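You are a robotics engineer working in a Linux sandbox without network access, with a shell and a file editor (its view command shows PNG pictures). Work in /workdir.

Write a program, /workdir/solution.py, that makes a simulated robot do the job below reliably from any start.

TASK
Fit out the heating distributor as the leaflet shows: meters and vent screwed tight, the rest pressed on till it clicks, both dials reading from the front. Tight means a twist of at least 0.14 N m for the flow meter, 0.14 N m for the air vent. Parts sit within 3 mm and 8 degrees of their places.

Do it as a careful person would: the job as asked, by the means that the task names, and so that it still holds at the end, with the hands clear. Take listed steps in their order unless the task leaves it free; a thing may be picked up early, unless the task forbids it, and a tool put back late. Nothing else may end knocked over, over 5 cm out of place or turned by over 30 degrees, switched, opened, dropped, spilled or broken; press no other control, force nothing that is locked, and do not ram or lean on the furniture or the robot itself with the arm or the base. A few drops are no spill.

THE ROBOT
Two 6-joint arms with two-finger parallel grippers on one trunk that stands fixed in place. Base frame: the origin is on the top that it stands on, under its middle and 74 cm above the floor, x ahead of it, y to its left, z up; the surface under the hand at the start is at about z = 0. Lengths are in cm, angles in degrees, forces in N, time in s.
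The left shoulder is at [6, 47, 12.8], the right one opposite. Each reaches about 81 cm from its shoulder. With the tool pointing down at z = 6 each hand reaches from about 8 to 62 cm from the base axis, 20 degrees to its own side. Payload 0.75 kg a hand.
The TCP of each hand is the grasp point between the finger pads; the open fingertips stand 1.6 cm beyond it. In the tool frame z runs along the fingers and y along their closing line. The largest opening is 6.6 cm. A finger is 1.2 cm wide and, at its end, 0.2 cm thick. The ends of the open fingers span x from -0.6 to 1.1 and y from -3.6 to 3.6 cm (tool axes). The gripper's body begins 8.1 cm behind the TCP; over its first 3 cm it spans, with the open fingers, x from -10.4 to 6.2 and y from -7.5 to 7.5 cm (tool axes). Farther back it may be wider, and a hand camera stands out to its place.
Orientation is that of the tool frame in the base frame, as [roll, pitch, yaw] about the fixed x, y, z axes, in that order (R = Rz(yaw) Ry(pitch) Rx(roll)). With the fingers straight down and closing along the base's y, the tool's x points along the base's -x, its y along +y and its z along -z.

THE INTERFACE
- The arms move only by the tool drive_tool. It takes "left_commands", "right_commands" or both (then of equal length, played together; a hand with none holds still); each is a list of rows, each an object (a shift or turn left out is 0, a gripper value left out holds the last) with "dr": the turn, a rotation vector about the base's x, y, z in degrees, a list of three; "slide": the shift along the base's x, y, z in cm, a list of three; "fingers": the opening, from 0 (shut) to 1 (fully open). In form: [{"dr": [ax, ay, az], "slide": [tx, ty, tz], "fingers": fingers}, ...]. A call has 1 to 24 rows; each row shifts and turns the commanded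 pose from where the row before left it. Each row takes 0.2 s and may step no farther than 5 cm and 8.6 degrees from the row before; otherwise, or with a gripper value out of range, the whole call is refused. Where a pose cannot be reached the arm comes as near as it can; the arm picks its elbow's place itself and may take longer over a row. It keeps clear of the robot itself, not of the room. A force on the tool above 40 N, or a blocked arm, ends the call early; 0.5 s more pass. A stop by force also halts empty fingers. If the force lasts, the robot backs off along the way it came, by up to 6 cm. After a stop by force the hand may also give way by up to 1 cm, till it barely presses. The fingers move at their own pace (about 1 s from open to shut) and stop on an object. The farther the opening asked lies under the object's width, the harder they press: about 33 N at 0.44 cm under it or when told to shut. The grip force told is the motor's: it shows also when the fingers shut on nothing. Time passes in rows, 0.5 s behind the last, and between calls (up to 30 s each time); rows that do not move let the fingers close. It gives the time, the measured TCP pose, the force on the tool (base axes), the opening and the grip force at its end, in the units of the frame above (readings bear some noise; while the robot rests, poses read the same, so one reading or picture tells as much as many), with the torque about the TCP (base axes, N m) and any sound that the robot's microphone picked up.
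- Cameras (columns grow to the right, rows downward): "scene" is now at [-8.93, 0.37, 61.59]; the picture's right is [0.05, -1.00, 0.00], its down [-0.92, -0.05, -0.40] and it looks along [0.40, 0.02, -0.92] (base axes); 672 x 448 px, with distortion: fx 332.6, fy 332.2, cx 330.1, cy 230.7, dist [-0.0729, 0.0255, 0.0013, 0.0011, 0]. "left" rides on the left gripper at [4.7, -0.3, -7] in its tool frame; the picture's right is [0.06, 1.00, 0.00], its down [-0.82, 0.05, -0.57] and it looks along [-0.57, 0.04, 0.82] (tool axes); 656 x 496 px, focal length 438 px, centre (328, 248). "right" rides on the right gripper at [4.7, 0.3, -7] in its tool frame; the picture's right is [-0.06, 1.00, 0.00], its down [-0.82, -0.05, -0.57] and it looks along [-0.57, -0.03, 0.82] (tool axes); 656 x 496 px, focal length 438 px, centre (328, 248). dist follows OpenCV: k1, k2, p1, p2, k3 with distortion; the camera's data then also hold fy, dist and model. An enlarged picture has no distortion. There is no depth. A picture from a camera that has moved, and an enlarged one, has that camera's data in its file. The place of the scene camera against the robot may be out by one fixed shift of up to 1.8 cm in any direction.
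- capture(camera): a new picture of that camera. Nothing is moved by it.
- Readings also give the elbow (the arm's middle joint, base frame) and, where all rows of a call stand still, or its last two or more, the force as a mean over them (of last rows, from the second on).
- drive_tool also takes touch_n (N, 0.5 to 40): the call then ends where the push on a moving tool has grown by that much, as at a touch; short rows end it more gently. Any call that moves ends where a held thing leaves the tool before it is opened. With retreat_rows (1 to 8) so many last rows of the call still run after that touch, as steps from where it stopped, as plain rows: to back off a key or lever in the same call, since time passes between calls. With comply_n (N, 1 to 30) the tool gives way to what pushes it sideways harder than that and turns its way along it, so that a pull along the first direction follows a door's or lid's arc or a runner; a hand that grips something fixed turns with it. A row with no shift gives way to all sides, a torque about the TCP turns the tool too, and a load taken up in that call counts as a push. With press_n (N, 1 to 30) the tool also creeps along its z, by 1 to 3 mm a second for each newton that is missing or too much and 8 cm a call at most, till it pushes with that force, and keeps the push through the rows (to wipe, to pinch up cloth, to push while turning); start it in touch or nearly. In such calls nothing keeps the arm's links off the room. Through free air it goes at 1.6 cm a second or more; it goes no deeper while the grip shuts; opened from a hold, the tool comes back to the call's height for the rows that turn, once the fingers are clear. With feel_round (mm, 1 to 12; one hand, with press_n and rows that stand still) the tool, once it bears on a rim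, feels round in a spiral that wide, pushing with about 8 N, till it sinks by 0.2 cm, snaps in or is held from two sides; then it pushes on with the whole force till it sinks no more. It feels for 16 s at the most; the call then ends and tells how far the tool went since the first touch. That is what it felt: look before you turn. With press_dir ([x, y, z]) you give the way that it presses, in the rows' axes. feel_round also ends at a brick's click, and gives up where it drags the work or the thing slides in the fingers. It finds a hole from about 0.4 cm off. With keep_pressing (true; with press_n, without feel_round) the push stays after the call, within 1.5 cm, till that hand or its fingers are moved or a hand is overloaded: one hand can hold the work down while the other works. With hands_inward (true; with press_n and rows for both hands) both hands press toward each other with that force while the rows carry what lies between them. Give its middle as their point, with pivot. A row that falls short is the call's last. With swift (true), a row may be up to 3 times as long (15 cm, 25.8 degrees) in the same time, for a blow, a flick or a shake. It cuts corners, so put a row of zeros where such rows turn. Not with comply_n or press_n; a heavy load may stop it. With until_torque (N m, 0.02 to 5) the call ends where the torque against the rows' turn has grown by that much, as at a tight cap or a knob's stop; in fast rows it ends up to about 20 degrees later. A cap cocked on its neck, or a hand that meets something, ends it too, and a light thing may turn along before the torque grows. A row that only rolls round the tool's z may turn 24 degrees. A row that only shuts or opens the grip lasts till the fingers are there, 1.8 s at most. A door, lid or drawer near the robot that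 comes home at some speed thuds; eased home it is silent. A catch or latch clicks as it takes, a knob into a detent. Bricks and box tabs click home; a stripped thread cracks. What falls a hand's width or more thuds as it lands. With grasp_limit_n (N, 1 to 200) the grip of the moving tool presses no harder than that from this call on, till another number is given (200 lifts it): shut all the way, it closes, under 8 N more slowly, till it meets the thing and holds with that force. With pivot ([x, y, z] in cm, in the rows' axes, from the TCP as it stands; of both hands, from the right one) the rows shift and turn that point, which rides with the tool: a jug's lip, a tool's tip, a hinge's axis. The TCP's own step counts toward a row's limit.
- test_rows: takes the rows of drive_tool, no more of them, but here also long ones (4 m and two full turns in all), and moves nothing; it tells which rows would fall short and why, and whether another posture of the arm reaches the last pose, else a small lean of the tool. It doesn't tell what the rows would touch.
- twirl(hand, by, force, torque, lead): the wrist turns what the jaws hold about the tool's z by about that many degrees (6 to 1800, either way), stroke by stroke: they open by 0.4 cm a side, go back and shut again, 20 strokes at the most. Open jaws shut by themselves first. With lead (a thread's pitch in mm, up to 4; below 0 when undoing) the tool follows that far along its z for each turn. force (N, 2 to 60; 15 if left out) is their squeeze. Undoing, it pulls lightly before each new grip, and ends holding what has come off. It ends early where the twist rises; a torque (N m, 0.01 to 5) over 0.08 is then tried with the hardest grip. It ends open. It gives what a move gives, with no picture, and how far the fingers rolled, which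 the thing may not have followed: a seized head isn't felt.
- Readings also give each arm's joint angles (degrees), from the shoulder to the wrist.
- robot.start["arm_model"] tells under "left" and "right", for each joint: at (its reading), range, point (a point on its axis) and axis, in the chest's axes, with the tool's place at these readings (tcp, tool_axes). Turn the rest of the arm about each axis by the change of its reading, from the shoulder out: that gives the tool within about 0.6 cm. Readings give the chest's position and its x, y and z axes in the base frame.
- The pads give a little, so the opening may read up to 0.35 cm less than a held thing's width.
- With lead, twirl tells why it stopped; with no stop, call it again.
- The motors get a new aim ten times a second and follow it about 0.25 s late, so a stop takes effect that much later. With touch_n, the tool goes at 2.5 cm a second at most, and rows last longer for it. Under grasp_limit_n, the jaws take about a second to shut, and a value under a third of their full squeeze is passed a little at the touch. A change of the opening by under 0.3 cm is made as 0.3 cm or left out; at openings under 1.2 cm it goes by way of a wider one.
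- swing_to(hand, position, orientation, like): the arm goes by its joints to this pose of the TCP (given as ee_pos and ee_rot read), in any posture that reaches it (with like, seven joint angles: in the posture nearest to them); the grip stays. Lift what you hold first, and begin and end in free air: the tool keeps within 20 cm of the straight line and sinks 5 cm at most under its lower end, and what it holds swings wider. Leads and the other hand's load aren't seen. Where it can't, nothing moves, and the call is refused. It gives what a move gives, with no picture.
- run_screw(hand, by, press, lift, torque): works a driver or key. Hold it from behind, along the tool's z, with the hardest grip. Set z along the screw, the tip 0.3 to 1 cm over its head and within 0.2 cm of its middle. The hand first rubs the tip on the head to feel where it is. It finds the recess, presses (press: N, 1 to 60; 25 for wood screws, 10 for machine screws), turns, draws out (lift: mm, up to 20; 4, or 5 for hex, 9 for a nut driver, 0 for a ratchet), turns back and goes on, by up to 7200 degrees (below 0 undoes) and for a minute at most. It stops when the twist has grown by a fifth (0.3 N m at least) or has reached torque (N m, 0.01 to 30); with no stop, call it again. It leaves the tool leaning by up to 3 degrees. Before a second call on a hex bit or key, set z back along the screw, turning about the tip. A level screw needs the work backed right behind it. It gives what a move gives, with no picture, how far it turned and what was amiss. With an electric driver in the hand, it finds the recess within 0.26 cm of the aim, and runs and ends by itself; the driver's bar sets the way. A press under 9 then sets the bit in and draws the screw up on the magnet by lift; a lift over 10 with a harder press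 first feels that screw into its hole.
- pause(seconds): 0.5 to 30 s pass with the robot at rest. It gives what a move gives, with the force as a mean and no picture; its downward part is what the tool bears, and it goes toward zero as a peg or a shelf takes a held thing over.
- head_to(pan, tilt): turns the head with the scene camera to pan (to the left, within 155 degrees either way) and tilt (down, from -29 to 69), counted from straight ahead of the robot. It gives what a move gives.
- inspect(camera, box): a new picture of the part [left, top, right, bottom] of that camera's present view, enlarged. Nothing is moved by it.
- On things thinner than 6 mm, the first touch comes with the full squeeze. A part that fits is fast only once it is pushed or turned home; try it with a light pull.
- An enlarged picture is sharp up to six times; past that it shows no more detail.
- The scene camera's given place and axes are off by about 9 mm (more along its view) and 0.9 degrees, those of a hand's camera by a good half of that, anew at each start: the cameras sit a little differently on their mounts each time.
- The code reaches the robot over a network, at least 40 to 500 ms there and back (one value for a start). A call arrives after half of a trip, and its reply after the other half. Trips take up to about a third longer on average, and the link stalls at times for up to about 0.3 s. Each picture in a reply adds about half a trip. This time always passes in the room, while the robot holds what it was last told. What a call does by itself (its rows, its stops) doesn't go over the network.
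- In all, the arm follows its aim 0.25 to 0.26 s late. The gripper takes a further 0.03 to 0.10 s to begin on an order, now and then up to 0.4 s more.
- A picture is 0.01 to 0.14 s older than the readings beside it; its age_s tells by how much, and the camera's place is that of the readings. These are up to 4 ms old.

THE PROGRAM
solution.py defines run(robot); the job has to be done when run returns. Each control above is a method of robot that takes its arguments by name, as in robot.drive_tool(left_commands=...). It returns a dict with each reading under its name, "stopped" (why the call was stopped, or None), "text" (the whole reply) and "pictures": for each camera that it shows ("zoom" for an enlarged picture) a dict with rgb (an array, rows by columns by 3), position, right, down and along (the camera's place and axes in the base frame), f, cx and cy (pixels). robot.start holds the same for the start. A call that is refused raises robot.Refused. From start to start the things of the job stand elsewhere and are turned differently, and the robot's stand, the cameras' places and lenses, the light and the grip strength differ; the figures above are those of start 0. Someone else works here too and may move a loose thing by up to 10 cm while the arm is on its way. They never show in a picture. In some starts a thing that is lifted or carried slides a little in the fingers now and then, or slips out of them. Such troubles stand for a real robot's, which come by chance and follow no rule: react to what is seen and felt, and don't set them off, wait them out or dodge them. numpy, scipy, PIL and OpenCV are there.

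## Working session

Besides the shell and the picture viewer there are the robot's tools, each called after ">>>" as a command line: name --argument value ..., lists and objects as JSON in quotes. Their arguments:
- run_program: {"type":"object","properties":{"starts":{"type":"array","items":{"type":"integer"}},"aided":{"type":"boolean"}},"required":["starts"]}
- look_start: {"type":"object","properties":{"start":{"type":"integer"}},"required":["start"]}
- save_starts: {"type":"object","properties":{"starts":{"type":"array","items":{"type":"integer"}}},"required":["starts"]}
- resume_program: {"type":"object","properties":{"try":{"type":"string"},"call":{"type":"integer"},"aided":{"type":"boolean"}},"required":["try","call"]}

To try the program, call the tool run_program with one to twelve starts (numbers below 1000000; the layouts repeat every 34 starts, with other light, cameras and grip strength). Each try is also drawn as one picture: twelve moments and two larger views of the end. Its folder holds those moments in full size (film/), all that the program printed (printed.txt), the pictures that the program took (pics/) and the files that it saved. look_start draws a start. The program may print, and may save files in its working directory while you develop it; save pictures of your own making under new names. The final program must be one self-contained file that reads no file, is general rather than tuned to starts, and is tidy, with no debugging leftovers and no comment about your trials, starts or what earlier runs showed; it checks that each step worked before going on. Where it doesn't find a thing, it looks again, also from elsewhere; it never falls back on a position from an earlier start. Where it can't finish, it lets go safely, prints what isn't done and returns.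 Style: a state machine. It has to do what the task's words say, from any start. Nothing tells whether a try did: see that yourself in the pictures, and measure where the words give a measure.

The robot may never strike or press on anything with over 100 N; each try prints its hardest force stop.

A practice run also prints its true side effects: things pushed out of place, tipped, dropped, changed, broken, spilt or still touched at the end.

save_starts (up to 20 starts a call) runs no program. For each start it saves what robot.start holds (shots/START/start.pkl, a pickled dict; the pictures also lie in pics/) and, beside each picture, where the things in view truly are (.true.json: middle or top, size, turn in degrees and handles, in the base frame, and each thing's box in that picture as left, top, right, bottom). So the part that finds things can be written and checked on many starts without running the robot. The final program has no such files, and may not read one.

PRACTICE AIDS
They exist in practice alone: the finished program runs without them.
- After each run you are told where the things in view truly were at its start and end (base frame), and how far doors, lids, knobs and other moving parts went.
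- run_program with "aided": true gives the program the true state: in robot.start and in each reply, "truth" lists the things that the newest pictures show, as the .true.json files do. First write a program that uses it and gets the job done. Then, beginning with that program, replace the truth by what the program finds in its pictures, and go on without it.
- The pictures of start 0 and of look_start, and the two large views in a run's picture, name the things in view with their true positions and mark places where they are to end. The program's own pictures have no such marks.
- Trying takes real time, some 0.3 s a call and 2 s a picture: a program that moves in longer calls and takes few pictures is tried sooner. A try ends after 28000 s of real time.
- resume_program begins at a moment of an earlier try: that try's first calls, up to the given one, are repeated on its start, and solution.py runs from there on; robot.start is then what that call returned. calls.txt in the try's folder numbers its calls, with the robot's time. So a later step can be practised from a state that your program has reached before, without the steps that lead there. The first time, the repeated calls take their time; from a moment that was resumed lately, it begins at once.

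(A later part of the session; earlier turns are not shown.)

```bash
cd /workdir && cat src/a_geometry.py src/b_models.py
```

```text
import functools
import itertools
from collections import Counter, namedtuple
from contextlib import suppress
from dataclasses import dataclass

import cv2
import numpy as np
from scipy.spatial import ConvexHull
from scipy.spatial.transform import Rotation

cv2.setNumThreads(1)

# ------------------------------------------------------------------ geometry
# Lengths are in cm and angles in degrees. A pose is a 4 x 4 matrix; a twist is a shift
# and a turn (a rotation vector) about the pose's own origin.

X, Y, Z = np.eye(3)


def length(v):
    return np.linalg.norm(v, axis=-1)


def unit(v):
    v = np.asarray(v, float)
    return v / np.maximum(length(v), 1e-12)[..., None]


def angle(a, b):
    return np.degrees(np.arccos(np.clip(np.sum(unit(a) * unit(b), -1), -1, 1)))


def bearing(v):
    return np.degrees(np.arctan2(v[..., 1], v[..., 0]))


def wrap(degrees):
    return (degrees + 180) % 360 - 180


def turn(vector):
    return cv2.Rodrigues(np.radians(np.asarray(vector, float)))[0]


def turn_of(matrix):
    return Rotation.from_matrix(matrix).as_rotvec(degrees=True)


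def turn_between(a, b):
    """The shortest turn that takes direction a to direction b."""
    axis = np.cross(a, b)
    if length(axis) < 1e-9:
        axis = np.cross(a, X if abs(a[0]) < 0.9 else Y)
    return turn(unit(axis) * angle(a, b))


def about(axis, degrees):
    """Poses turned about axis 0, 1 or 2, for one angle or an array of them."""
    a = np.radians(degrees)
    i, j = (axis + 1) % 3, (axis + 2) % 3
    result = np.zeros(np.shape(a) + (4, 4))
    result[..., 3, 3] = result[..., axis, axis] = 1
    result[..., i, i] = result[..., j, j] = np.cos(a)
    result[..., j, i] = np.sin(a)
    result[..., i, j] = -result[..., j, i]
    return result


def pose(position=(0, 0, 0), axes=np.eye(3)):
    result = np.eye(4)
    result[:3, :3], result[:3, 3] = axes, position
    return result


def along_axis(position, axis):
    return pose(position, turn_between(Z, unit(axis)))


def inverse(frame):
    return pose(-frame[:3, :3].T @ frame[:3, 3], frame[:3, :3].T)


def place(frame, points):
    return np.asarray(points, float) @ frame[:3, :3].T + frame[:3, 3]


def place_all(frames, points):
    """The points as each of many poses places them."""
    return points @ np.swapaxes(frames[..., :3, :3], -1, -2) + frames[..., None, :3, 3]


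def shifted(frame, shift):
    result = frame.copy()
    result[..., :3, 3] += shift
    return result


def nudged(frame, twist):
    return pose(frame[:3, 3] + twist[:3], turn(twist[3:]) @ frame[:3, :3])


def twist_to(frame, goal):
    return np.r_[goal[:3, 3] - frame[:3, 3], turn_of(goal[:3, :3] @ frame[:3, :3].T)]


def lever(offset):
    """Turns a twist about the origin into the same twist about a point at this offset."""
    return np.block([[np.eye(3), np.radians(np.cross(np.eye(3), offset)).T], [np.zeros((3, 3)), np.eye(3)]])


def certainty(spread, axes=np.eye(3), pivot=(0, 0, 0)):
    """The information matrix of a twist with these standard deviations along the axes at the pivot."""
    to_pivot = np.kron(np.eye(2), axes.T) @ lever(pivot)
    return to_pivot.T @ np.diag(1 / np.square(spread)) @ to_pivot


def ramp(value, zero, one):
    return np.clip((value - zero) / (one - zero), 0, 1)


def grid(xs, ys):
    return np.stack(np.meshgrid(xs, ys, indexing="ij"), -1)


def line(a, b, spacing):
    return np.linspace(a, b, max(2, int(np.ceil(np.linalg.norm(np.subtract(a, b)) / spacing)) + 1))


# -------------------------------------------------------------------- solids

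class Lathe:
    """A solid of turned pieces, each (origin, axis, profile).

    A profile lists (radius, height, paint) corners; the paint is that of the band to the
    next corner. Pieces that are only round by approximation come under `rough`: they
    hide and block, but give no edges.
    """

    def __init__(self, pieces, rough=(), spacing=0.2):
        bands, paints, points, tangents, limbs = [], [], [], [], []
        for index, (origin, axis, profile) in enumerate([*pieces, *rough]):
            frame, sharp = along_axis(origin, axis), index < len(pieces)
            for (r0, h0, paint), (r1, h1, _) in zip(profile, profile[1:]):
                bands.append([*origin, *frame[:3, 2], r0, h0, r1, h1 + 1e-3 * (h0 == h1)])
                paints.append(paint)
                limbs.append(round(abs(h1 - h0) / spacing) * sharp)
            for radius, height in dict.fromkeys(c[:2] for c in profile if c[0] > 0 and sharp):
                spokes = about(2, np.linspace(0, 360, 6 + int(6 * radius / spacing), endpoint=False))
                points.append(place(frame, spokes[:, :3, 0] * radius + Z * height))
                tangents.append(spokes[:, :3, 1] @ frame[:3, :3].T)
        self.bands, self.paints = np.array(bands), np.array(paints)
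        self.rim_points, self.rim_tangents = np.vstack(points), np.vstack(tangents)
        self.limb_band = np.repeat(np.arange(len(bands)), limbs)
        self.limb_share = np.concatenate([(np.arange(n) + 0.5) / max(n, 1) for n in limbs])
        ends = np.vstack([self.bands[:, :3] + self.bands[:, 3:6] * self.bands[:, [k]] for k in (7, 9)])
        self.middle = (ends.min(0) + ends.max(0)) / 2
        self.size = np.hypot(length(ends - self.middle), np.r_[self.bands[:, 6], self.bands[:, 8]]).max()

    def edges(self, eye):
        """Points and directions of the rims and of the outlines as seen from the eye."""
        band = self.bands[self.limb_band]
        origin, axis, (r0, h0, r1, h1) = band[:, :3], band[:, 3:6], band[:, 6:].T
        height = np.sum((eye - origin) * axis, 1)
        out = eye - origin - height[:, None] * axis
        slope, rise = (r1 - r0) / (h1 - h0), self.limb_share * (h1 - h0)
        cos = (r0 + slope * (height - h0)) / np.maximum(length(out), 1e-6)
        sin, keep = np.sqrt(1 - np.minimum(cos ** 2, 1)), np.abs(cos) < 0.99
        points, tangents = [self.rim_points], [self.rim_tangents]
        for side in (1, -1):
            spoke = cos[:, None] * unit(out) + side * sin[:, None] * np.cross(axis, unit(out))
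            centre = origin + axis * (h0 + rise)[:, None]
            points.append((centre + spoke * (r0 + slope * rise)[:, None])[keep])
            tangents.append(unit(axis + spoke * slope[:, None])[keep])
        return np.vstack(points), np.vstack(tangents)

    def meet(self, eye, rays):
        """How far each unit ray from the eye goes till it meets each band."""
        origin, axis, (r0, h0, r1, h1) = self.bands[:, :3], self.bands[:, 3:6], self.bands[:, 6:].T
        offset, slope = eye - origin, (r1 - r0) / (h1 - h0)
        height = np.sum(offset * axis, 1)
        radius = r0 + slope * (height - h0)
        climb = rays @ axis.T
        a = 1 - climb ** 2 * (1 + slope ** 2)
        b = rays @ offset.T - climb * (height + slope * radius)
        square = b * b - a * (np.sum(offset ** 2, 1) - height ** 2 - radius ** 2)
        ray, band = np.nonzero((square > 0) & (a != 0))
        a, b, root = a[ray, band], b[ray, band], np.sqrt(square[ray, band])
        found = np.full(len(ray), np.inf)
        for t in ((-b - root) / a, (-b + root) / a):
            share = (height[band] + t * climb[ray, band] - h0[band]) / (h1 - h0)[band]
            found = np.where((share >= 0) & (share <= 1) & (t > 0) & (t < found), t, found)
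        result = np.full(climb.shape, np.inf)
        result[ray, band] = found
        return result

    def depth(self, eye, rays):
        return self.meet(eye, rays).min(1)

    @functools.cache
    def skin(self, spacing):
        """Points all over the surface."""
        points = []
        for band in self.bands:
            spokes = about(2, np.linspace(0, 360, 6 + int(6.3 * max(band[6::2]) / spacing)))[:, :3, 0]
            circles = [spokes * radius + Z * height for radius, height in line(band[6:8], band[8:], spacing)]
            points.append(place(along_axis(band[:3], band[3:6]), np.vstack(circles)))
        return np.vstack(points)


class Block:
    """A convex solid, given by its corners."""

    def __init__(self, corners):
        self.corners = np.array(corners, float)
        self.planes = np.unique(ConvexHull(self.corners).equations.round(6), axis=0)
        self.middle = (self.corners.min(0) + self.corners.max(0)) / 2
        self.size = length(self.corners - self.middle).max()

    def depth(self, eye, rays):
        closing = rays @ self.planes[:, :3].T
        t = -(self.planes[:, :3] @ eye + self.planes[:, 3]) / np.where(closing == 0, 1e-12, closing)
        enter, leave = np.where(closing < 0, t, 0).max(1), np.where(closing >= 0, t, np.inf).min(1)
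        return np.where(enter < leave, enter, np.inf)


def lattice(corners, counts):
    """Points on the faces of a block whose eight corners come in the order of a box's."""
    shares = [np.linspace((1, 0), (0, 1), count) for count in counts]
    points = np.einsum("ai,bj,ck,ijkx->abcx", *shares, np.reshape(corners, (2, 2, 2, 3)))
    points[1:-1, 1:-1, 1:-1] = np.nan
    return points[np.isfinite(points[..., 0])]


def box(xs, ys, zs):
    return Block(list(itertools.product(xs, ys, zs)))


class Wire:
    """Straight edges, each given by its two ends, and the blocks that hide some of them."""

    def __init__(self, segments, spacing, blocks=()):
        runs = [line(a, b, spacing) for a, b in segments]
        self.points = np.vstack(runs)
        self.tangents = np.vstack([np.tile(unit(run[-1] - run[0]), (len(run), 1)) for run in runs])
        self.blocks = blocks
        self.middle = self.points.mean(0)
        self.size = length(self.points - self.middle).max()

    def edges(self, eye):
        return self.points, self.tangents

    def depth(self, eye, rays):
        return np.min([np.full(len(rays), np.inf), *(block.depth(eye, rays) for block in self.blocks)], 0)


def framework(blocks, spacing):
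    """Boxes as one solid with edges."""
    return Wire([(a, b) for block in blocks for a, b in itertools.combinations(block.corners, 2)
                 if np.sum(a != b) == 1], spacing, blocks)


Body = namedtuple("Body", "solid pose")


def first_hit(bodies, eye, rays):
    """How far each unit ray from the eye goes till it meets one of the bodies."""
    nearest = np.full(len(rays), np.inf)
    for solid, frame in bodies:
        middle = place(frame, solid.middle) - eye
        near = np.flatnonzero(middle @ middle - np.maximum(rays @ middle, 0) ** 2 < solid.size ** 2)
        if len(near):
            depth = solid.depth(place(inverse(frame), eye), rays[near] @ frame[:3, :3])
            nearest[near] = np.minimum(nearest[near], depth)
    return nearest


# -------------------------------------------------------------------- models

FULL_OPENING, FINGERTIP = 6.6, 1.55
FINGER_CORNERS = np.array([(-0.1, 0, 1.55), (0.8, 0, 1.55), (-0.1, 0.15, 1.55), (0.8, 0.15, 1.55),
                           (-2.2, 0.45, -4.7), (1.9, 0.45, -4.7), (-2.2, 0.9, -4.7), (1.9, 3.6, -4.7)])
KNUCKLE_CORNERS = np.array([(2.15, 0.4, -4.1), (2.15, 3.5, -4.1), (2.75, 0.45, -4.6), (2.75, 4.0, -4.6),
                            (2.75, 0.45, -8.1), (2.75, 4.2, -8.1), (1.2, 0.45, -8.1), (1.2, 4.2, -8.1),
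                            (1.2, 0.4, -4.1), (1.2, 3.5, -4.1)])
FINGER_BLOCKS = {side: [Block(corners * [1, side, 1]) for corners in (FINGER_CORNERS, KNUCKLE_CORNERS)]
                 for side in (1, -1)}
OPEN_FINGER_EDGES = Wire([(np.multiply(a, [1, side, 1]), np.multiply(b, [1, side, 1]))
                          for side in (1, -1) for a, b in [((0.77, 3.263, 1.538), (-0.07, 3.263, 1.538)),
                                                           ((-0.128, 3.27, 1.447), (-1.51, 3.596, -3.0)),
                                                           ((0.972, 3.237, 1.428), (1.896, 5.059, -3.0))]], 0.06)


HAND_BLOCKS = [box((-3.2, 3.2), (-7.5, 7.5), (-12, -8.1)),      # the rails that the fingers run on
               box((-10.4, 0), (-3.2, 3.2), (-14, -8.1)),       # a bracket
               box((2.8, 7.0), (-2.8, 2.8), (-11, -5.8)),       # the camera
               box((-3.5, 3.5), (-3.5, 3.5), (-23, -12))]       # the wrist

# The robot's stands: the post of the head and the two arms' bases.
POST = box((-14, 2.5), (-2.5, 2.5), (0, 70))
STANDS = [box((-20, 5.5), (-5.5, 5.5), (0, 3))]
for _y in (47, -47):
    STANDS += [Block([(x, _y + y, z) for x, y in ((16.2, 6), (10, 12), (-20, 12), (16.2, -6), (10, -12), (-20, -12))
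                      for z in (0, 2.5)]), box((-20, 13), (_y - 7.5, _y + 7.5), (0, 16))]


def finger_bodies(tool, opening):
    return [Body(block, tool @ pose(Y * side * opening / 2)) for side in (1, -1) for block in FINGER_BLOCKS[side]]


# The distributor's frame: x along the bars away from the dials, y toward the red bar, z from the table.
BAR_Y, BAR_Z, PORT_TOP, VALVE_SHOULDER, SOCKET_TOP = 3.6, 5.8, 9.08, 8.08, 9.8
CIRCUIT_X, VENT_X, SOCKET_X = (-7.1, -1.6, 3.9, 9.4), 14.8, -12.8


def painted(paint, *corners):
    return [(radius, height, paint) for radius, height in corners]


def drum(paint, radius, low, high):
    return painted(paint, (0, low), (radius, low), (radius, high), (0, high))


def distributor_solid():
    pieces, rough = [], []
    for y, colour in ((BAR_Y, "red"), (-BAR_Y, "blue")):
        bar = (0, y, BAR_Z)
        pieces.append((bar, X, [(1.7, -14.48, "brass"), (1.7, -11.48, colour), (1.7, -10.8, "brass"),
                                (1.7, 16.33, "brass"), (0, 16.33, "brass")]))
        pieces += [(bar, X, drum("grey", 1.87, x - 0.68, x + 0.68)) for x in (-9.79, 12.1)]
        pieces.append(((SOCKET_X, y, 0), Z, painted(colour, (1.1, BAR_Z), (1.1, SOCKET_TOP), (0.58, SOCKET_TOP),
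                                                    (0.43, SOCKET_TOP - 0.12), (0, SOCKET_TOP - 0.12))))
        rough.append((bar, X, drum("grey", 2.1, -16.4, -14.55)))
    port = painted("brass", (1.59, BAR_Z), (1.59, PORT_TOP), (0.84, PORT_TOP), (0.69, PORT_TOP - 0.15),
                   (0, PORT_TOP - 0.15))
    valve = painted("brass", (1.48, BAR_Z), (1.48, VALVE_SHOULDER), (1.0, VALVE_SHOULDER), (1.0, 9.12),
                    (0.85, 9.28), (0, 9.28))
    pieces += [((x, BAR_Y, 0), Z, port) for x in (*CIRCUIT_X, VENT_X)]
    pieces += [((x, -BAR_Y, 0), Z, valve) for x in CIRCUIT_X]
    return Lathe(pieces, rough, spacing=0.25)


DISTRIBUTOR = distributor_solid()
DISTRIBUTOR_FEET = [box((-11, 13.3), (-5, 5), (0, 4.5)),
                    *(box((x - 1.1, x + 1.1), (-7.3, 7.3), (0, 1.5)) for x in (-9.79, 12.1))]
DISTRIBUTOR_MARKS = ([((x, y, BAR_Z + 0.8), "brass", 1) for x in np.arange(-8, 16.5, 2) for y in (BAR_Y, -BAR_Y)]
                     + [((SOCKET_X, BAR_Y, 9), "red", 5), ((SOCKET_X, -BAR_Y, 9), "blue", 5)])

# The bench is the board with its rails and racks. Its frame lies on the table under the
# board's middle, with x toward the leaflet.
BOARD_TOP, BOARD_HALF = 1.2, np.array([14.8, 43.05])
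RACK_X, RAIL_Y, RAIL_TOP = 9.47, 42.68, 1.9
BENCH = framework([box((-14.8, 14.8), (-43.05, 43.05), (0, BOARD_TOP)),
                   box((-14.8, 14.8), (42.3, 43.05), (BOARD_TOP, RAIL_TOP)),
                   box((-14.8, 14.8), (-43.05, -42.3), (BOARD_TOP, RAIL_TOP)),
                   box((7.78, 11.16), (19.73, 40.55), (BOARD_TOP, 2.65)),
                   box((7.78, 11.16), (-39.53, -21.0), (BOARD_TOP, 3.48))], 0.5)
BENCH_MARKS = [((x, y, RAIL_TOP), "orange", 1) for x in np.linspace(-14.4, 14.4, 17) for y in (RAIL_Y, -RAIL_Y)]
TABLE_LOW, TABLE_HIGH = np.array([-42, -60]), np.array([40, 60])

# The leaflet leans back on a wedge behind the board. Its frame lies under the middle of its lower edge.
LEAFLET_MARKS = [mark for white, inset in ((1, 0.5), (-1, -0.5)) for mark in
                 [((inset, y, 0.3), "white", white) for y in range(-20, 21, 4)]
                 + [((0.53 * z, side * (21.2 - inset), z), "white", 2 * white) for z in (3, 8) for side in (1, -1)]]
LEAFLET = [box((0.53 * z - 0.5, 22), (-21.6, 21.6), (0, z + 2)) for z in np.arange(0, 28, 2.0)]


Grip = namedtuple("Grip", "height depth offset floor")
# The pads take a part's axis at `height`, their tips reaching `depth` past that point,
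# which lies at `offset` along the tool's x. No fingertip comes lower on the part than `floor`.


@dataclass(eq=False)
class Kind:
    """A kind of part. Its frame has z along its axis and the origin at its lower end when fitted."""
    name: str
    profile: list
    grip: Grip
    seats: list             # its origin when home, in the distributor's frame
    entry: float            # how far over home it must be to clear its seat,
    mouth: float            # to begin its close fit,
    perch: float            # and at most, when it rests in its seat before it is driven home
    paint: str              # the paint that gives it away, and the least area of it that shows
    area: float
    tilts: tuple            # how it may come to rest, the usual ways first
    holes: tuple = ()       # its origin when it stands in a rack, in the bench's frame
    tread: tuple = ()       # the radius and the height at which fingertips can press on it

    def __post_init__(self):
        self.solid = Lathe([((0, 0, 0), Z, self.profile)], spacing=0.12)
        self.radius, self.height = np.array([corner[:2] for corner in self.profile]).max(0)


def dial_kind(colour, y):
    profile = (painted("grey", (0, 0), (0.4, 0)) + painted(colour, (0.4, 2.0), (2.0, 2.0), (2.0, 3.25))
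               + painted("white", (1.72, 3.38), (0, 3.38)))
    return Kind(colour + " dial", profile, Grip(2.6, 0.6, 0.15, 1.0), [(SOCKET_X, y, SOCKET_TOP - 2.0)],
                entry=2.0, mouth=2.0, perch=0.9, paint=colour, area=0.8,
                tilts=((0, 51, 180), (15, 32, 70, 90, 110, 160)), holes=[(RACK_X, y, 1.48) for y in (-30.3, -23.4)])


HOOP_TILTS = (0,), (15, 30, 45, 60, 88)
STEM = painted("brass", (0, 0), (0.46, 0), (0.61, 0.15))
METER = Kind("flow meter",
             STEM + painted("black", (0.61, 1.22), (1.17, 1.22), (1.17, 3.27), (1.02, 3.43))
             + painted("clear", (0.69, 3.43), (0.69, 6.6), (0.5, 6.8), (0, 6.8)),
             Grip(2.45, 0.6, 0.15, 1.5), [(x, BAR_Y, PORT_TOP - 1.22) for x in CIRCUIT_X],
             entry=1.22, mouth=1.22, perch=0.75, paint="black", area=1.5,
             tilts=((0, 92), (75, 108)), holes=[(RACK_X, 21.73 + 5.6 * k, 1.42) for k in range(4)])
VENT = Kind("air vent",
            STEM + painted("brass", (0.61, 1.22), (1.38, 1.22), (1.38, 5.0), (1.18, 5.2))
            + painted("black", (0.5, 5.2), (0.5, 5.9), (0, 5.9)),
            Grip(3.3, 0.8, 0.15, 1.5), [(VENT_X, BAR_Y, PORT_TOP - 1.22)],
            entry=1.22, mouth=1.22, perch=0.75, paint="brass", area=2.0,
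            tilts=((0, 90), (75, 105)), holes=[(RACK_X, -37.17, 2.24)])
COLLAR = Kind("lock collar",
              painted("red", (1.25, 0), (1.7, 0), (1.7, 1.23), (1.35, 1.27), (1.25, 1.16), (1.25, 0)),
              Grip(0.7, 0.38, 0.25, 0.32), [(x, BAR_Y, PORT_TOP) for x in CIRCUIT_X],
              entry=5.7, mouth=2.15, perch=0.6, paint="red", area=0.9, tilts=HOOP_TILTS, tread=(1.36, 1.27))
RING = Kind("adaptor ring",
            painted("grey", (1.04, 0), (1.61, 0), (1.61, 0.88), (1.49, 1.01), (1.16, 1.01), (1.04, 0.88), (1.04, 0)),
            Grip(0.6, 0.34, 0.25, 0.26), [(x, -BAR_Y, VALVE_SHOULDER) for x in CIRCUIT_X],
            entry=1.75, mouth=1.2, perch=0.5, paint="grey", area=0.9, tilts=HOOP_TILTS, tread=(1.22, 1.01))
ACTUATOR = Kind("actuator head",
                painted("hollow", (0, 1.5), (1.65, 1.5)) + painted("white", (1.65, 0), (2.0, 0), (2.0, 4.5), (1.7, 4.8))
                + painted("blue", (0.9, 4.8), (0.9, 5.03), (0, 5.03)),
                Grip(2.6, 0.9, 0.2, 1.0), [(x, -BAR_Y, VALVE_SHOULDER + 0.16) for x in CIRCUIT_X],
                entry=1.6, mouth=0.88, perch=0.45, paint="white", area=3.5, tilts=((0, 90, 180), (18, 72, 108, 162)),
                tread=(1.25, 4.8))
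RED_DIAL, BLUE_DIAL = dial_kind("red", BAR_Y), dial_kind("blue", -BAR_Y)
DIALS, THREADED, HOOPS = (RED_DIAL, BLUE_DIAL), (METER, VENT), (COLLAR, RING)
TURNED = THREADED + DIALS
RESTS_ON = {COLLAR: METER, ACTUATOR: RING}
NEEDLE = 150       # the bearing, on an upright dial, of the number that its needle points to
KINDS = (METER, VENT, COLLAR, RING, ACTUATOR, RED_DIAL, BLUE_DIAL)      # in the leaflet's order


# ------------------------------------------------------------------- terrain

class Terrain:
    """A map of how high things stand."""

    CELL, CORNER, SHAPE = 0.2, np.array([-24, -72]), np.array([520, 720])

    def __init__(self, bodies):
        self.heights = np.zeros(self.SHAPE, np.float32)
        blocks = [place(frame, solid.corners) for solid, frame in bodies if isinstance(solid, Block)]
        for corners in sorted(blocks, key=lambda corners: corners[:, 2].max()):
            outline = cv2.convexHull(((corners[:, :2] - self.CORNER) / self.CELL - 0.5).astype(np.float32))
            cv2.fillConvexPoly(self.heights, np.round(outline[..., ::-1] * 16).astype(np.int32),
                               corners[:, 2].max(), shift=4)
        for solid, frame in bodies:
            if isinstance(solid, Lathe):
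                points = place(frame, solid.skin(0.14))
                np.maximum.at(self.heights.ravel(), self.cells(points), points[:, 2].astype(np.float32))
        self.layers = {0: self.heights}

    def cells(self, points):
        i, j = (np.clip(((points[..., k] - self.CORNER[k]) / self.CELL).astype(int), 0, self.SHAPE[k] - 1)
                for k in (0, 1))
        return i * self.SHAPE[1] + j

    def height(self, points, margin=0.0):
        """The greatest height within a margin round each point; with a margin below 0, the least."""
        steps = round(margin / self.CELL)
        if steps not in self.layers:
            disc = cv2.getStructuringElement(cv2.MORPH_ELLIPSE, (2 * abs(steps) + 1,) * 2)
            self.layers[steps] = (cv2.dilate if steps > 0 else cv2.erode)(self.heights, disc)
        return self.layers[steps].ravel()[self.cells(points)]

    def headroom(self, points, margin=0.0):
        return (points[..., 2] - self.height(points, margin)).min(-1)
```

```bash
cd /workdir && cat src/c_vision.py src/e_arm.py
```

```text
# ------------------------------------------------------------------ pictures

Fit = namedtuple("Fit", "pose support count information")


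def redrawn(picture, focal, centre, size):
    """A picture as a lens without distortion would have taken it."""
    lens = np.array([[picture["f"], 0, picture["cx"] - 0.5],
                     [0, picture.get("fy", picture["f"]), picture["cy"] - 0.5], [0, 0, 1]])
    ideal = np.array([[focal, 0, centre[0]], [0, focal, centre[1]], [0, 0, 1]])
    maps = cv2.initUndistortRectifyMap(lens, np.array(picture.get("dist", [0] * 5), float), None, ideal,
                                       tuple(size), cv2.CV_32FC1)
    return cv2.remap(picture["rgb"], *maps, cv2.INTER_CUBIC)


def mosaic(whole, tiles, zoom=2.7):
    """One sharp picture from a plain one and enlargements of it, matched in exposure."""
    focal = whole["f"] * zoom
    corners = np.array([(np.array(corner) - (tile["cx"], tile["cy"])) * focal / tile["f"]
                        for tile in tiles for corner in ((0, 0), tile["rgb"].shape[1::-1])])
    centre, size = -corners.min(0), np.ptp(corners, axis=0).astype(int)
    rough = redrawn(whole, focal, centre, size)
    sharp = rough.astype(np.float32)
    for tile in tiles:
        part = redrawn(tile, focal, centre, size)
        inside = cv2.erode(part.any(2).astype(np.uint8), np.ones((5, 5))) > 0
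        a, b = rough[inside][::7].astype(float), part[inside][::7].astype(float)
        fair = (np.minimum(a, b).min(1) > 20) & (np.maximum(a, b).max(1) < 250)
        sharp[inside] = part[inside] * np.median(a[fair] / b[fair], 0)
    return {"rgb": sharp, "f": focal, "cx": centre[0] + 0.5, "cy": centre[1] + 0.5}


class View:
    """A picture and the true pose of its camera."""

    def __init__(self, picture, camera, source=None):
        self.rgb, self.camera = picture["rgb"], camera
        self.source = source    # the camera's name and what the robot told of its place
        self.riders = []        # bodies that block the view, in the camera's frame
        self.focal = picture["f"]
        self.centre = np.array([picture["cx"], picture["cy"]], float) - 0.5
        if np.any(picture.get("dist", 0)):
            self.rgb = redrawn(picture, self.focal, self.centre, self.rgb.shape[1::-1])
        self.size = np.array(self.rgb.shape[1::-1])
        self.colours = cv2.GaussianBlur(self.rgb.astype(np.float32), (0, 0), 0.7)
        self.tone = np.log(self.colours + 25)
        self.gain = np.ones(3, np.float32)

    @property
    def eye(self):
        return self.camera[:3, 3]

    @property
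    def blockers(self):
        return [Body(solid, self.camera @ frame) for solid, frame in self.riders]

    def pixels(self, points):
        local = place(inverse(self.camera), points)
        return local[..., :2] / np.maximum(local[..., 2:], 1e-3) * self.focal + self.centre

    def rays(self, pixels):
        flat = (np.asarray(pixels, float) - self.centre) / self.focal
        return unit(np.concatenate([flat, np.ones_like(flat[..., :1])], -1)) @ self.camera[:3, :3].T

    def at_height(self, pixels, height):
        rays = self.rays(pixels)
        return self.eye + rays * ((height - self.eye[2]) / np.minimum(rays[..., 2], -1e-3))[..., None]

    def scale(self, point):
        """Pixels per cm at a point."""
        return self.focal / max((point - self.eye) @ self.camera[:3, 2], 1.0)

    def shows(self, points, others=(), border=4):
        pixels, span = self.pixels(points), length(points - self.eye)
        seen = np.all((pixels > border) & (pixels < self.size - 1 - border), 1)
        rays = unit(points[seen] - self.eye)
        seen[seen] = first_hit([*self.blockers, *others], self.eye, rays) > span[seen] - 0.25
        return seen

    def sample(self, points):
        """The colours at an array of points, in rows and columns."""
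        return cv2.remap(self.colours, self.pixels(points).astype(np.float32), None, cv2.INTER_LINEAR) / self.gain

    def bare(self, points, others):
        """Whether the lines of sight through these points are in the picture and meet none of the bodies."""
        flat = points.reshape(-1, 3)
        pixels = self.pixels(flat)
        seen = np.all((pixels > 2) & (pixels < self.size - 3), 1)
        seen[seen] = np.isinf(first_hit([*self.blockers, *others], self.eye, unit(flat[seen] - self.eye)))
        return seen.reshape(points.shape[:-1])

    def across(self, point, reach, spacing):
        """A square grid of points round this one, facing the camera, and the grid's axes."""
        axes = turn_between(self.camera[:3, 2], unit(point - self.eye)) @ self.camera[:3, :3]
        steps = np.arange(-round(reach / spacing), round(reach / spacing) + 1) * spacing
        return point + grid(steps, steps) @ axes[:, :2].T, axes

    def open_edges(self, solid, frame, others):
        """The edge samples of a solid that nothing hides, in the solid's own frame."""
        eye = place(inverse(frame), self.eye)
        points, tangents = solid.edges(eye)
        seen = self.shows(place(frame, points), others)
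        points, tangents = points[seen], tangents[seen]
        seen = solid.depth(eye, unit(points - eye)) > length(points - eye) - 0.25
        return points[seen], tangents[seen]

    def outline(self, frame, points, tangents):
        """Pixels and normals of edge samples, and how a twist moves them along the normals."""
        world = place(frame, points)
        pixels = self.pixels(world)
        run = unit(self.pixels(place(frame, points + 1e-3 * tangents)) - pixels)
        normals = np.c_[-run[:, 1], run[:, 0]]
        depth = (world - self.eye) @ self.camera[:3, 2]
        slope = np.c_[normals * self.focal, -np.sum(normals * (pixels - self.centre), 1)]
        slope = slope @ self.camera[:3, :3].T / depth[:, None]
        return pixels, normals, np.c_[slope, np.radians(np.cross(world - frame[:3, 3], slope))]

    def steps_across(self, pixels, normals, reach):
        """Offsets and weights of the colour steps along each normal."""
        offsets = np.arange(-reach - 2, reach + 3)
        side, strip = np.c_[normals[:, 1], -normals[:, 0]], 0
        for k in (-1.5, 0, 1.5):
            grid = (pixels + k * side)[:, None] + offsets[None, :, None] * normals[:, None]
            strip = strip + cv2.remap(self.tone, grid.astype(np.float32), None, cv2.INTER_LINEAR,
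                                      borderMode=cv2.BORDER_REPLICATE)
        step = length(strip[:, 2:] - strip[:, :-2]) / 6
        a, b, c = step[:, :-2], step[:, 1:-1], step[:, 2:]
        peak = (b >= a) & (b > c)
        fine = np.where(peak, 0.5 * (a - c) / np.minimum(a - 2 * b + c, -1e-9), 0)
        return offsets[2:-2] + fine, np.where(peak, b ** 2 / (b ** 2 + 0.05 ** 2), 0)

    def refine(self, solid, expected, prior, others=(), start=None, widths=(3, 2, 1.4, 1, 1)):
        """Draws the solid's edges onto the picture's, held to the expected pose by the prior."""
        frame = expected if start is None else start
        for stage, width in enumerate(widths):
            if stage in (0, len(widths) - 2):
                points, tangents = self.open_edges(solid, frame, others)
                if len(points) < 15:
                    return Fit(frame, 0.0, 0, np.zeros((6, 6)))
            pixels, normals, motion = self.outline(frame, points, tangents)
            offsets, weights = self.steps_across(pixels, normals, int(2.5 * width + 2))
            astray, twist = twist_to(expected, frame), np.zeros(6)
            for _ in range(5):
                pull = weights * np.exp(-0.5 * ((offsets - (motion @ twist)[:, None]) / width) ** 2)
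                total = pull.sum(1)
                weighted = motion.T * (total / (total + 0.3) / (6 * width ** 2))
                information = weighted @ motion
                aims = np.sum(pull * offsets, 1) / (total + 1e-9)
                twist = np.linalg.solve(information + prior, weighted @ aims - prior @ astray)
            frame = nudged(frame, twist)
        return Fit(frame, np.minimum(total, 1).mean(), len(points), information)

    def guesses(self, solid, frame, others, reach, spins=(0,), zooms=(1,)):
        """Poses near this one whose edges best match the picture's edge directions."""
        points, tangents = self.open_edges(solid, frame, others)
        if len(points) < 15:
            return []
        small = cv2.pyrDown(self.tone)
        gx, gy = cv2.Sobel(small, -1, 1, 0) / 8, cv2.Sobel(small, -1, 0, 1) / 8
        grain = np.dstack([np.sum(gx * gx - gy * gy, 2), np.sum(2 * gx * gy, 2)])
        grain = cv2.GaussianBlur(grain / (length(grain)[..., None] + 0.06 ** 2), (0, 0), 1.0)
        reach, rim = int(reach / 2) + 1, 30
        grain = np.pad(grain.astype(np.float32), [(reach + rim,) * 2] * 2 + [(0, 0)])
        middle = place(frame, points).mean(0)
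        ray, found = middle - self.eye, []
        for spin, zoom in itertools.product(spins, zooms):
            trial = pose(self.eye + ray * zoom, turn(unit(ray) * spin)) @ shifted(frame, -middle)
            pixels, normals, _ = self.outline(trial, points, tangents)
            cells = np.clip(np.round(pixels / 2).astype(int) + rim, 0, self.size // 2 + 2 * rim - 1)
            low, high = cells.min(0), cells.max(0) + 1
            stamp = np.zeros((*(high - low)[::-1], 2), np.float32)
            np.add.at(stamp, tuple((cells - low).T[::-1]),
                      np.c_[normals[:, 0] ** 2 - normals[:, 1] ** 2, 2 * normals[:, 0] * normals[:, 1]])
            window = grain[low[1]:high[1] + 2 * reach, low[0]:high[0] + 2 * reach]
            _, best, _, where = cv2.minMaxLoc(cv2.matchTemplate(window, stamp, cv2.TM_CCORR))
            aim = self.rays(self.pixels(middle) + 2.0 * (np.array(where) - reach))
            found.append((best, pose(self.eye, turn_between(unit(ray), aim)) @ shifted(trial, -self.eye)))
        return [guess for _, guess in sorted(found, key=lambda pair: -pair[0])[:3]]

    def locate(self, solid, expected, prior, others=(), start=None):
        """Fits a solid, searching as widely as the prior leaves open."""
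        points, tangents = self.open_edges(solid, expected, others)
        if len(points) < 15:
            return Fit(expected, 0.0, 0, np.zeros((6, 6)))
        motion, spread = self.outline(expected, points, tangents)[2], np.linalg.inv(prior)
        reach = 2 * np.sqrt(np.percentile(np.sum(motion @ spread * motion, 1), 80))
        starts = [expected if start is None else start]
        if reach > 6 and start is None:
            wide = reach > 40
            starts += self.guesses(solid, expected, others, min(reach, 120),
                                   (-6, -4, -2, 0, 2, 4, 6) if wide else (0,), (0.96, 1, 1.04) if wide else (1,))
        fits = [self.refine(solid, expected, prior, others, start) for start in starts]
        return max(fits, key=lambda fit: fit.support * min(1, fit.count / len(points)))


# ------------------------------------------------------------------- the arm

STIFFNESS = np.radians([43, 265, 227, 10.4, 37, 10.4]) * 100    # N cm per degree of each joint
HAND_WEIGHT = 6.5
ROW_SHIFT, ROW_TURN, CALL_ROWS = 4.0, 8.3, 24


class Mishap(Exception):
    """A step didn't go as it should."""


class Overload(Mishap):
    """The robot stopped a move because of the force on the tool."""


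def joint_loads(hand, joints, force, point):
    """The torque in N cm that each joint needs for the tool to put a force on a point."""
    slopes = jacobian(hand, joints)
    return np.degrees(slopes[:3].T @ force) + slopes[3:].T @ np.cross(point - tool_at(hand, joints)[:3, 3], force)


def lag(hand, joints, ways):
    """By how much the command leads each joint when that last moved this way (-1 to 1)."""
    elbow, wrist, tool = links(hand, joints)
    out, hand_middle = about(2, joints[0])[:3, 0], wrist[:3, 3] * 0.55 + tool[:3, 3] * 0.45
    masses = ((0.8, SHOULDER[hand] * 0.3 + elbow[:3, 3] * 0.7), (0.75, (elbow + wrist)[:3, 3] / 2), (0.7, hand_middle))
    load = sum(0.0981 * mass * (centre - SHOULDER[hand]) @ out for mass, centre in masses)
    sag = wrist[:3, :2].T @ np.cross(hand_middle - wrist[:3, 3], HAND_WEIGHT * Z) / STIFFNESS[3:5]
    middle = np.array([0, -0.17 * load, -0.43, *sag, 0])
    return middle + ways * np.array([0.13, 0.52 + 0.097 * load, 0.42, 0.15, 0.21, 0.14])


class Arm:
    """Moves one arm in true joint angles, allowing for its offsets, sag and friction."""

    def __init__(self, robot, hand, calibration):
        self.robot, self.hand, self.calibration = robot, hand, calibration
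        self.clicks = 0     # things heard to snap on, less things heard to pop off
        self.note(robot.start)
        self.command = tool_at(hand, self.read + lag(hand, self.read, np.zeros(6)))

    def note(self, reply):
        self.read = joints_for(self.hand, read_pose(reply, self.hand))
        self.opening, self.torque = reply[self.hand + "_width"], np.array(reply[self.hand + "_torque"])
        self.listen(reply)

    def listen(self, reply):
        heard = str(reply.get("heard"))
        self.clicks += heard.count("snap") - heard.count("pop")

    @property
    def clicked(self):
        return self.clicks > 0

    @property
    def joints(self):
        return self.read + self.calibration.offsets(self.hand)

    @property
    def tool(self):
        return tool_at(self.hand, self.joints)

    def drive(self, commands, opening=None, then=(), **options):
        """Leads the command through these poses; `then` are further rows."""
        commands = list(commands)
        while commands:
            rows, command = [], self.command
            while commands and len(rows) < CALL_ROWS - len(then):
                twist = twist_to(command, commands[0])
                count = int(max(length(twist[:3]) / ROW_SHIFT, length(twist[3:]) / ROW_TURN)) + 1
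                rows.append({"slide": (twist[:3] / count).tolist(), "dr": (twist[3:] / count).tolist()})
                command = commands.pop(0) if count == 1 else nudged(command, twist / count)
            if opening is not None:
                rows[0]["fingers"] = min(opening / FULL_OPENING, 1.0)
            rows += [] if commands else then
            reply = self.robot.drive_tool(**{self.hand + "_commands": rows}, **options)
            self.note(reply)
            reset = reply["stopped"] or "commanded pose is now" in reply["text"]
            self.command = tool_at(self.hand, self.read) if reset else command
            if reply["stopped"]:
                raise (Overload if "force" in reply["stopped"] else Mishap)(reply["stopped"])

    def follow(self, path, opening=None, pace=1.0, free=True):
        """Runs through true joint angles. In `free` air it learns from where the arm comes to rest."""
        path = np.vstack([self.joints, path]) - self.calibration.offsets(self.hand)
        commands = []
        for a, b in zip(path, path[1:]):
            ways = np.clip((b - a) / 0.08, -1, 1)
            trail = tool_at(self.hand, np.linspace(a, b, 5))
            twists = np.array([twist_to(p, q) for p, q in zip(trail, trail[1:])])
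            count = max(length(twists[:, :3]).sum() / ROW_SHIFT, length(twists[:, 3:]).sum() / ROW_TURN) / pace
            stops = np.linspace(a, b, int(1.1 * count) + 2)[1:]
            commands += [tool_at(self.hand, stop + lag(self.hand, stop, ways)) for stop in stops]
        self.drive(commands, opening)
        if free:
            gain = np.interp(np.ptp(path, axis=0).max(), (2, 12), (0.4, 0.8)) * (np.abs(path[-1] - path[-2]) > 0.12)
            error = np.clip(self.read - path[-1], -2, 2)
            self.command = tool_at(self.hand, joints_for(self.hand, self.command) + gain * error)

    def glide(self, *goals, **options):
        """Moves the tool along straight lines through true poses."""
        legs = zip((self.tool, *goals), goals)
        self.follow([joints for start, goal in legs for joints in straight(self.hand, start, goal)], **options)

    def miss(self, goal, upright=1.0):
        """How far the tool is from a pose, a degree counting as a millimetre and height by a factor."""
        twist = twist_to(self.tool, within_reach(self.hand, goal))
        return max(length(twist[:3] * [1, 1, upright]), length(twist[3:]) / 10)

    def settle(self, goal, tolerance, tries=3, upright=1.0):
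        for _ in range(tries):
            if self.miss(goal, upright) > tolerance:
                self.glide(goal)

    def push(self, goal, force, point):
        """Holds the tool at a pose while it puts a force on a point, winding the joints up to match."""
        joints = joints_for(self.hand, goal) - self.calibration.offsets(self.hand)
        wind = joint_loads(self.hand, joints, force, point) / STIFFNESS
        self.drive([tool_at(self.hand, joints + wind + lag(self.hand, joints, np.clip(wind / 0.2, -1, 1)))])

    def fingers(self, opening, **options):
        """Opens or shuts the hand, with the arm slack where it stands."""
        slack = tool_at(self.hand, self.read + lag(self.hand, self.read, np.zeros(6)))
        self.drive([slack], then=[{"fingers": min(opening / FULL_OPENING, 1.0)}], **options)

    def look(self):
        reply = self.robot.capture(camera=self.hand)
        self.listen(reply)
        return self.calibration.view(reply["pictures"][self.hand], self.hand, self.read, self.opening)
```

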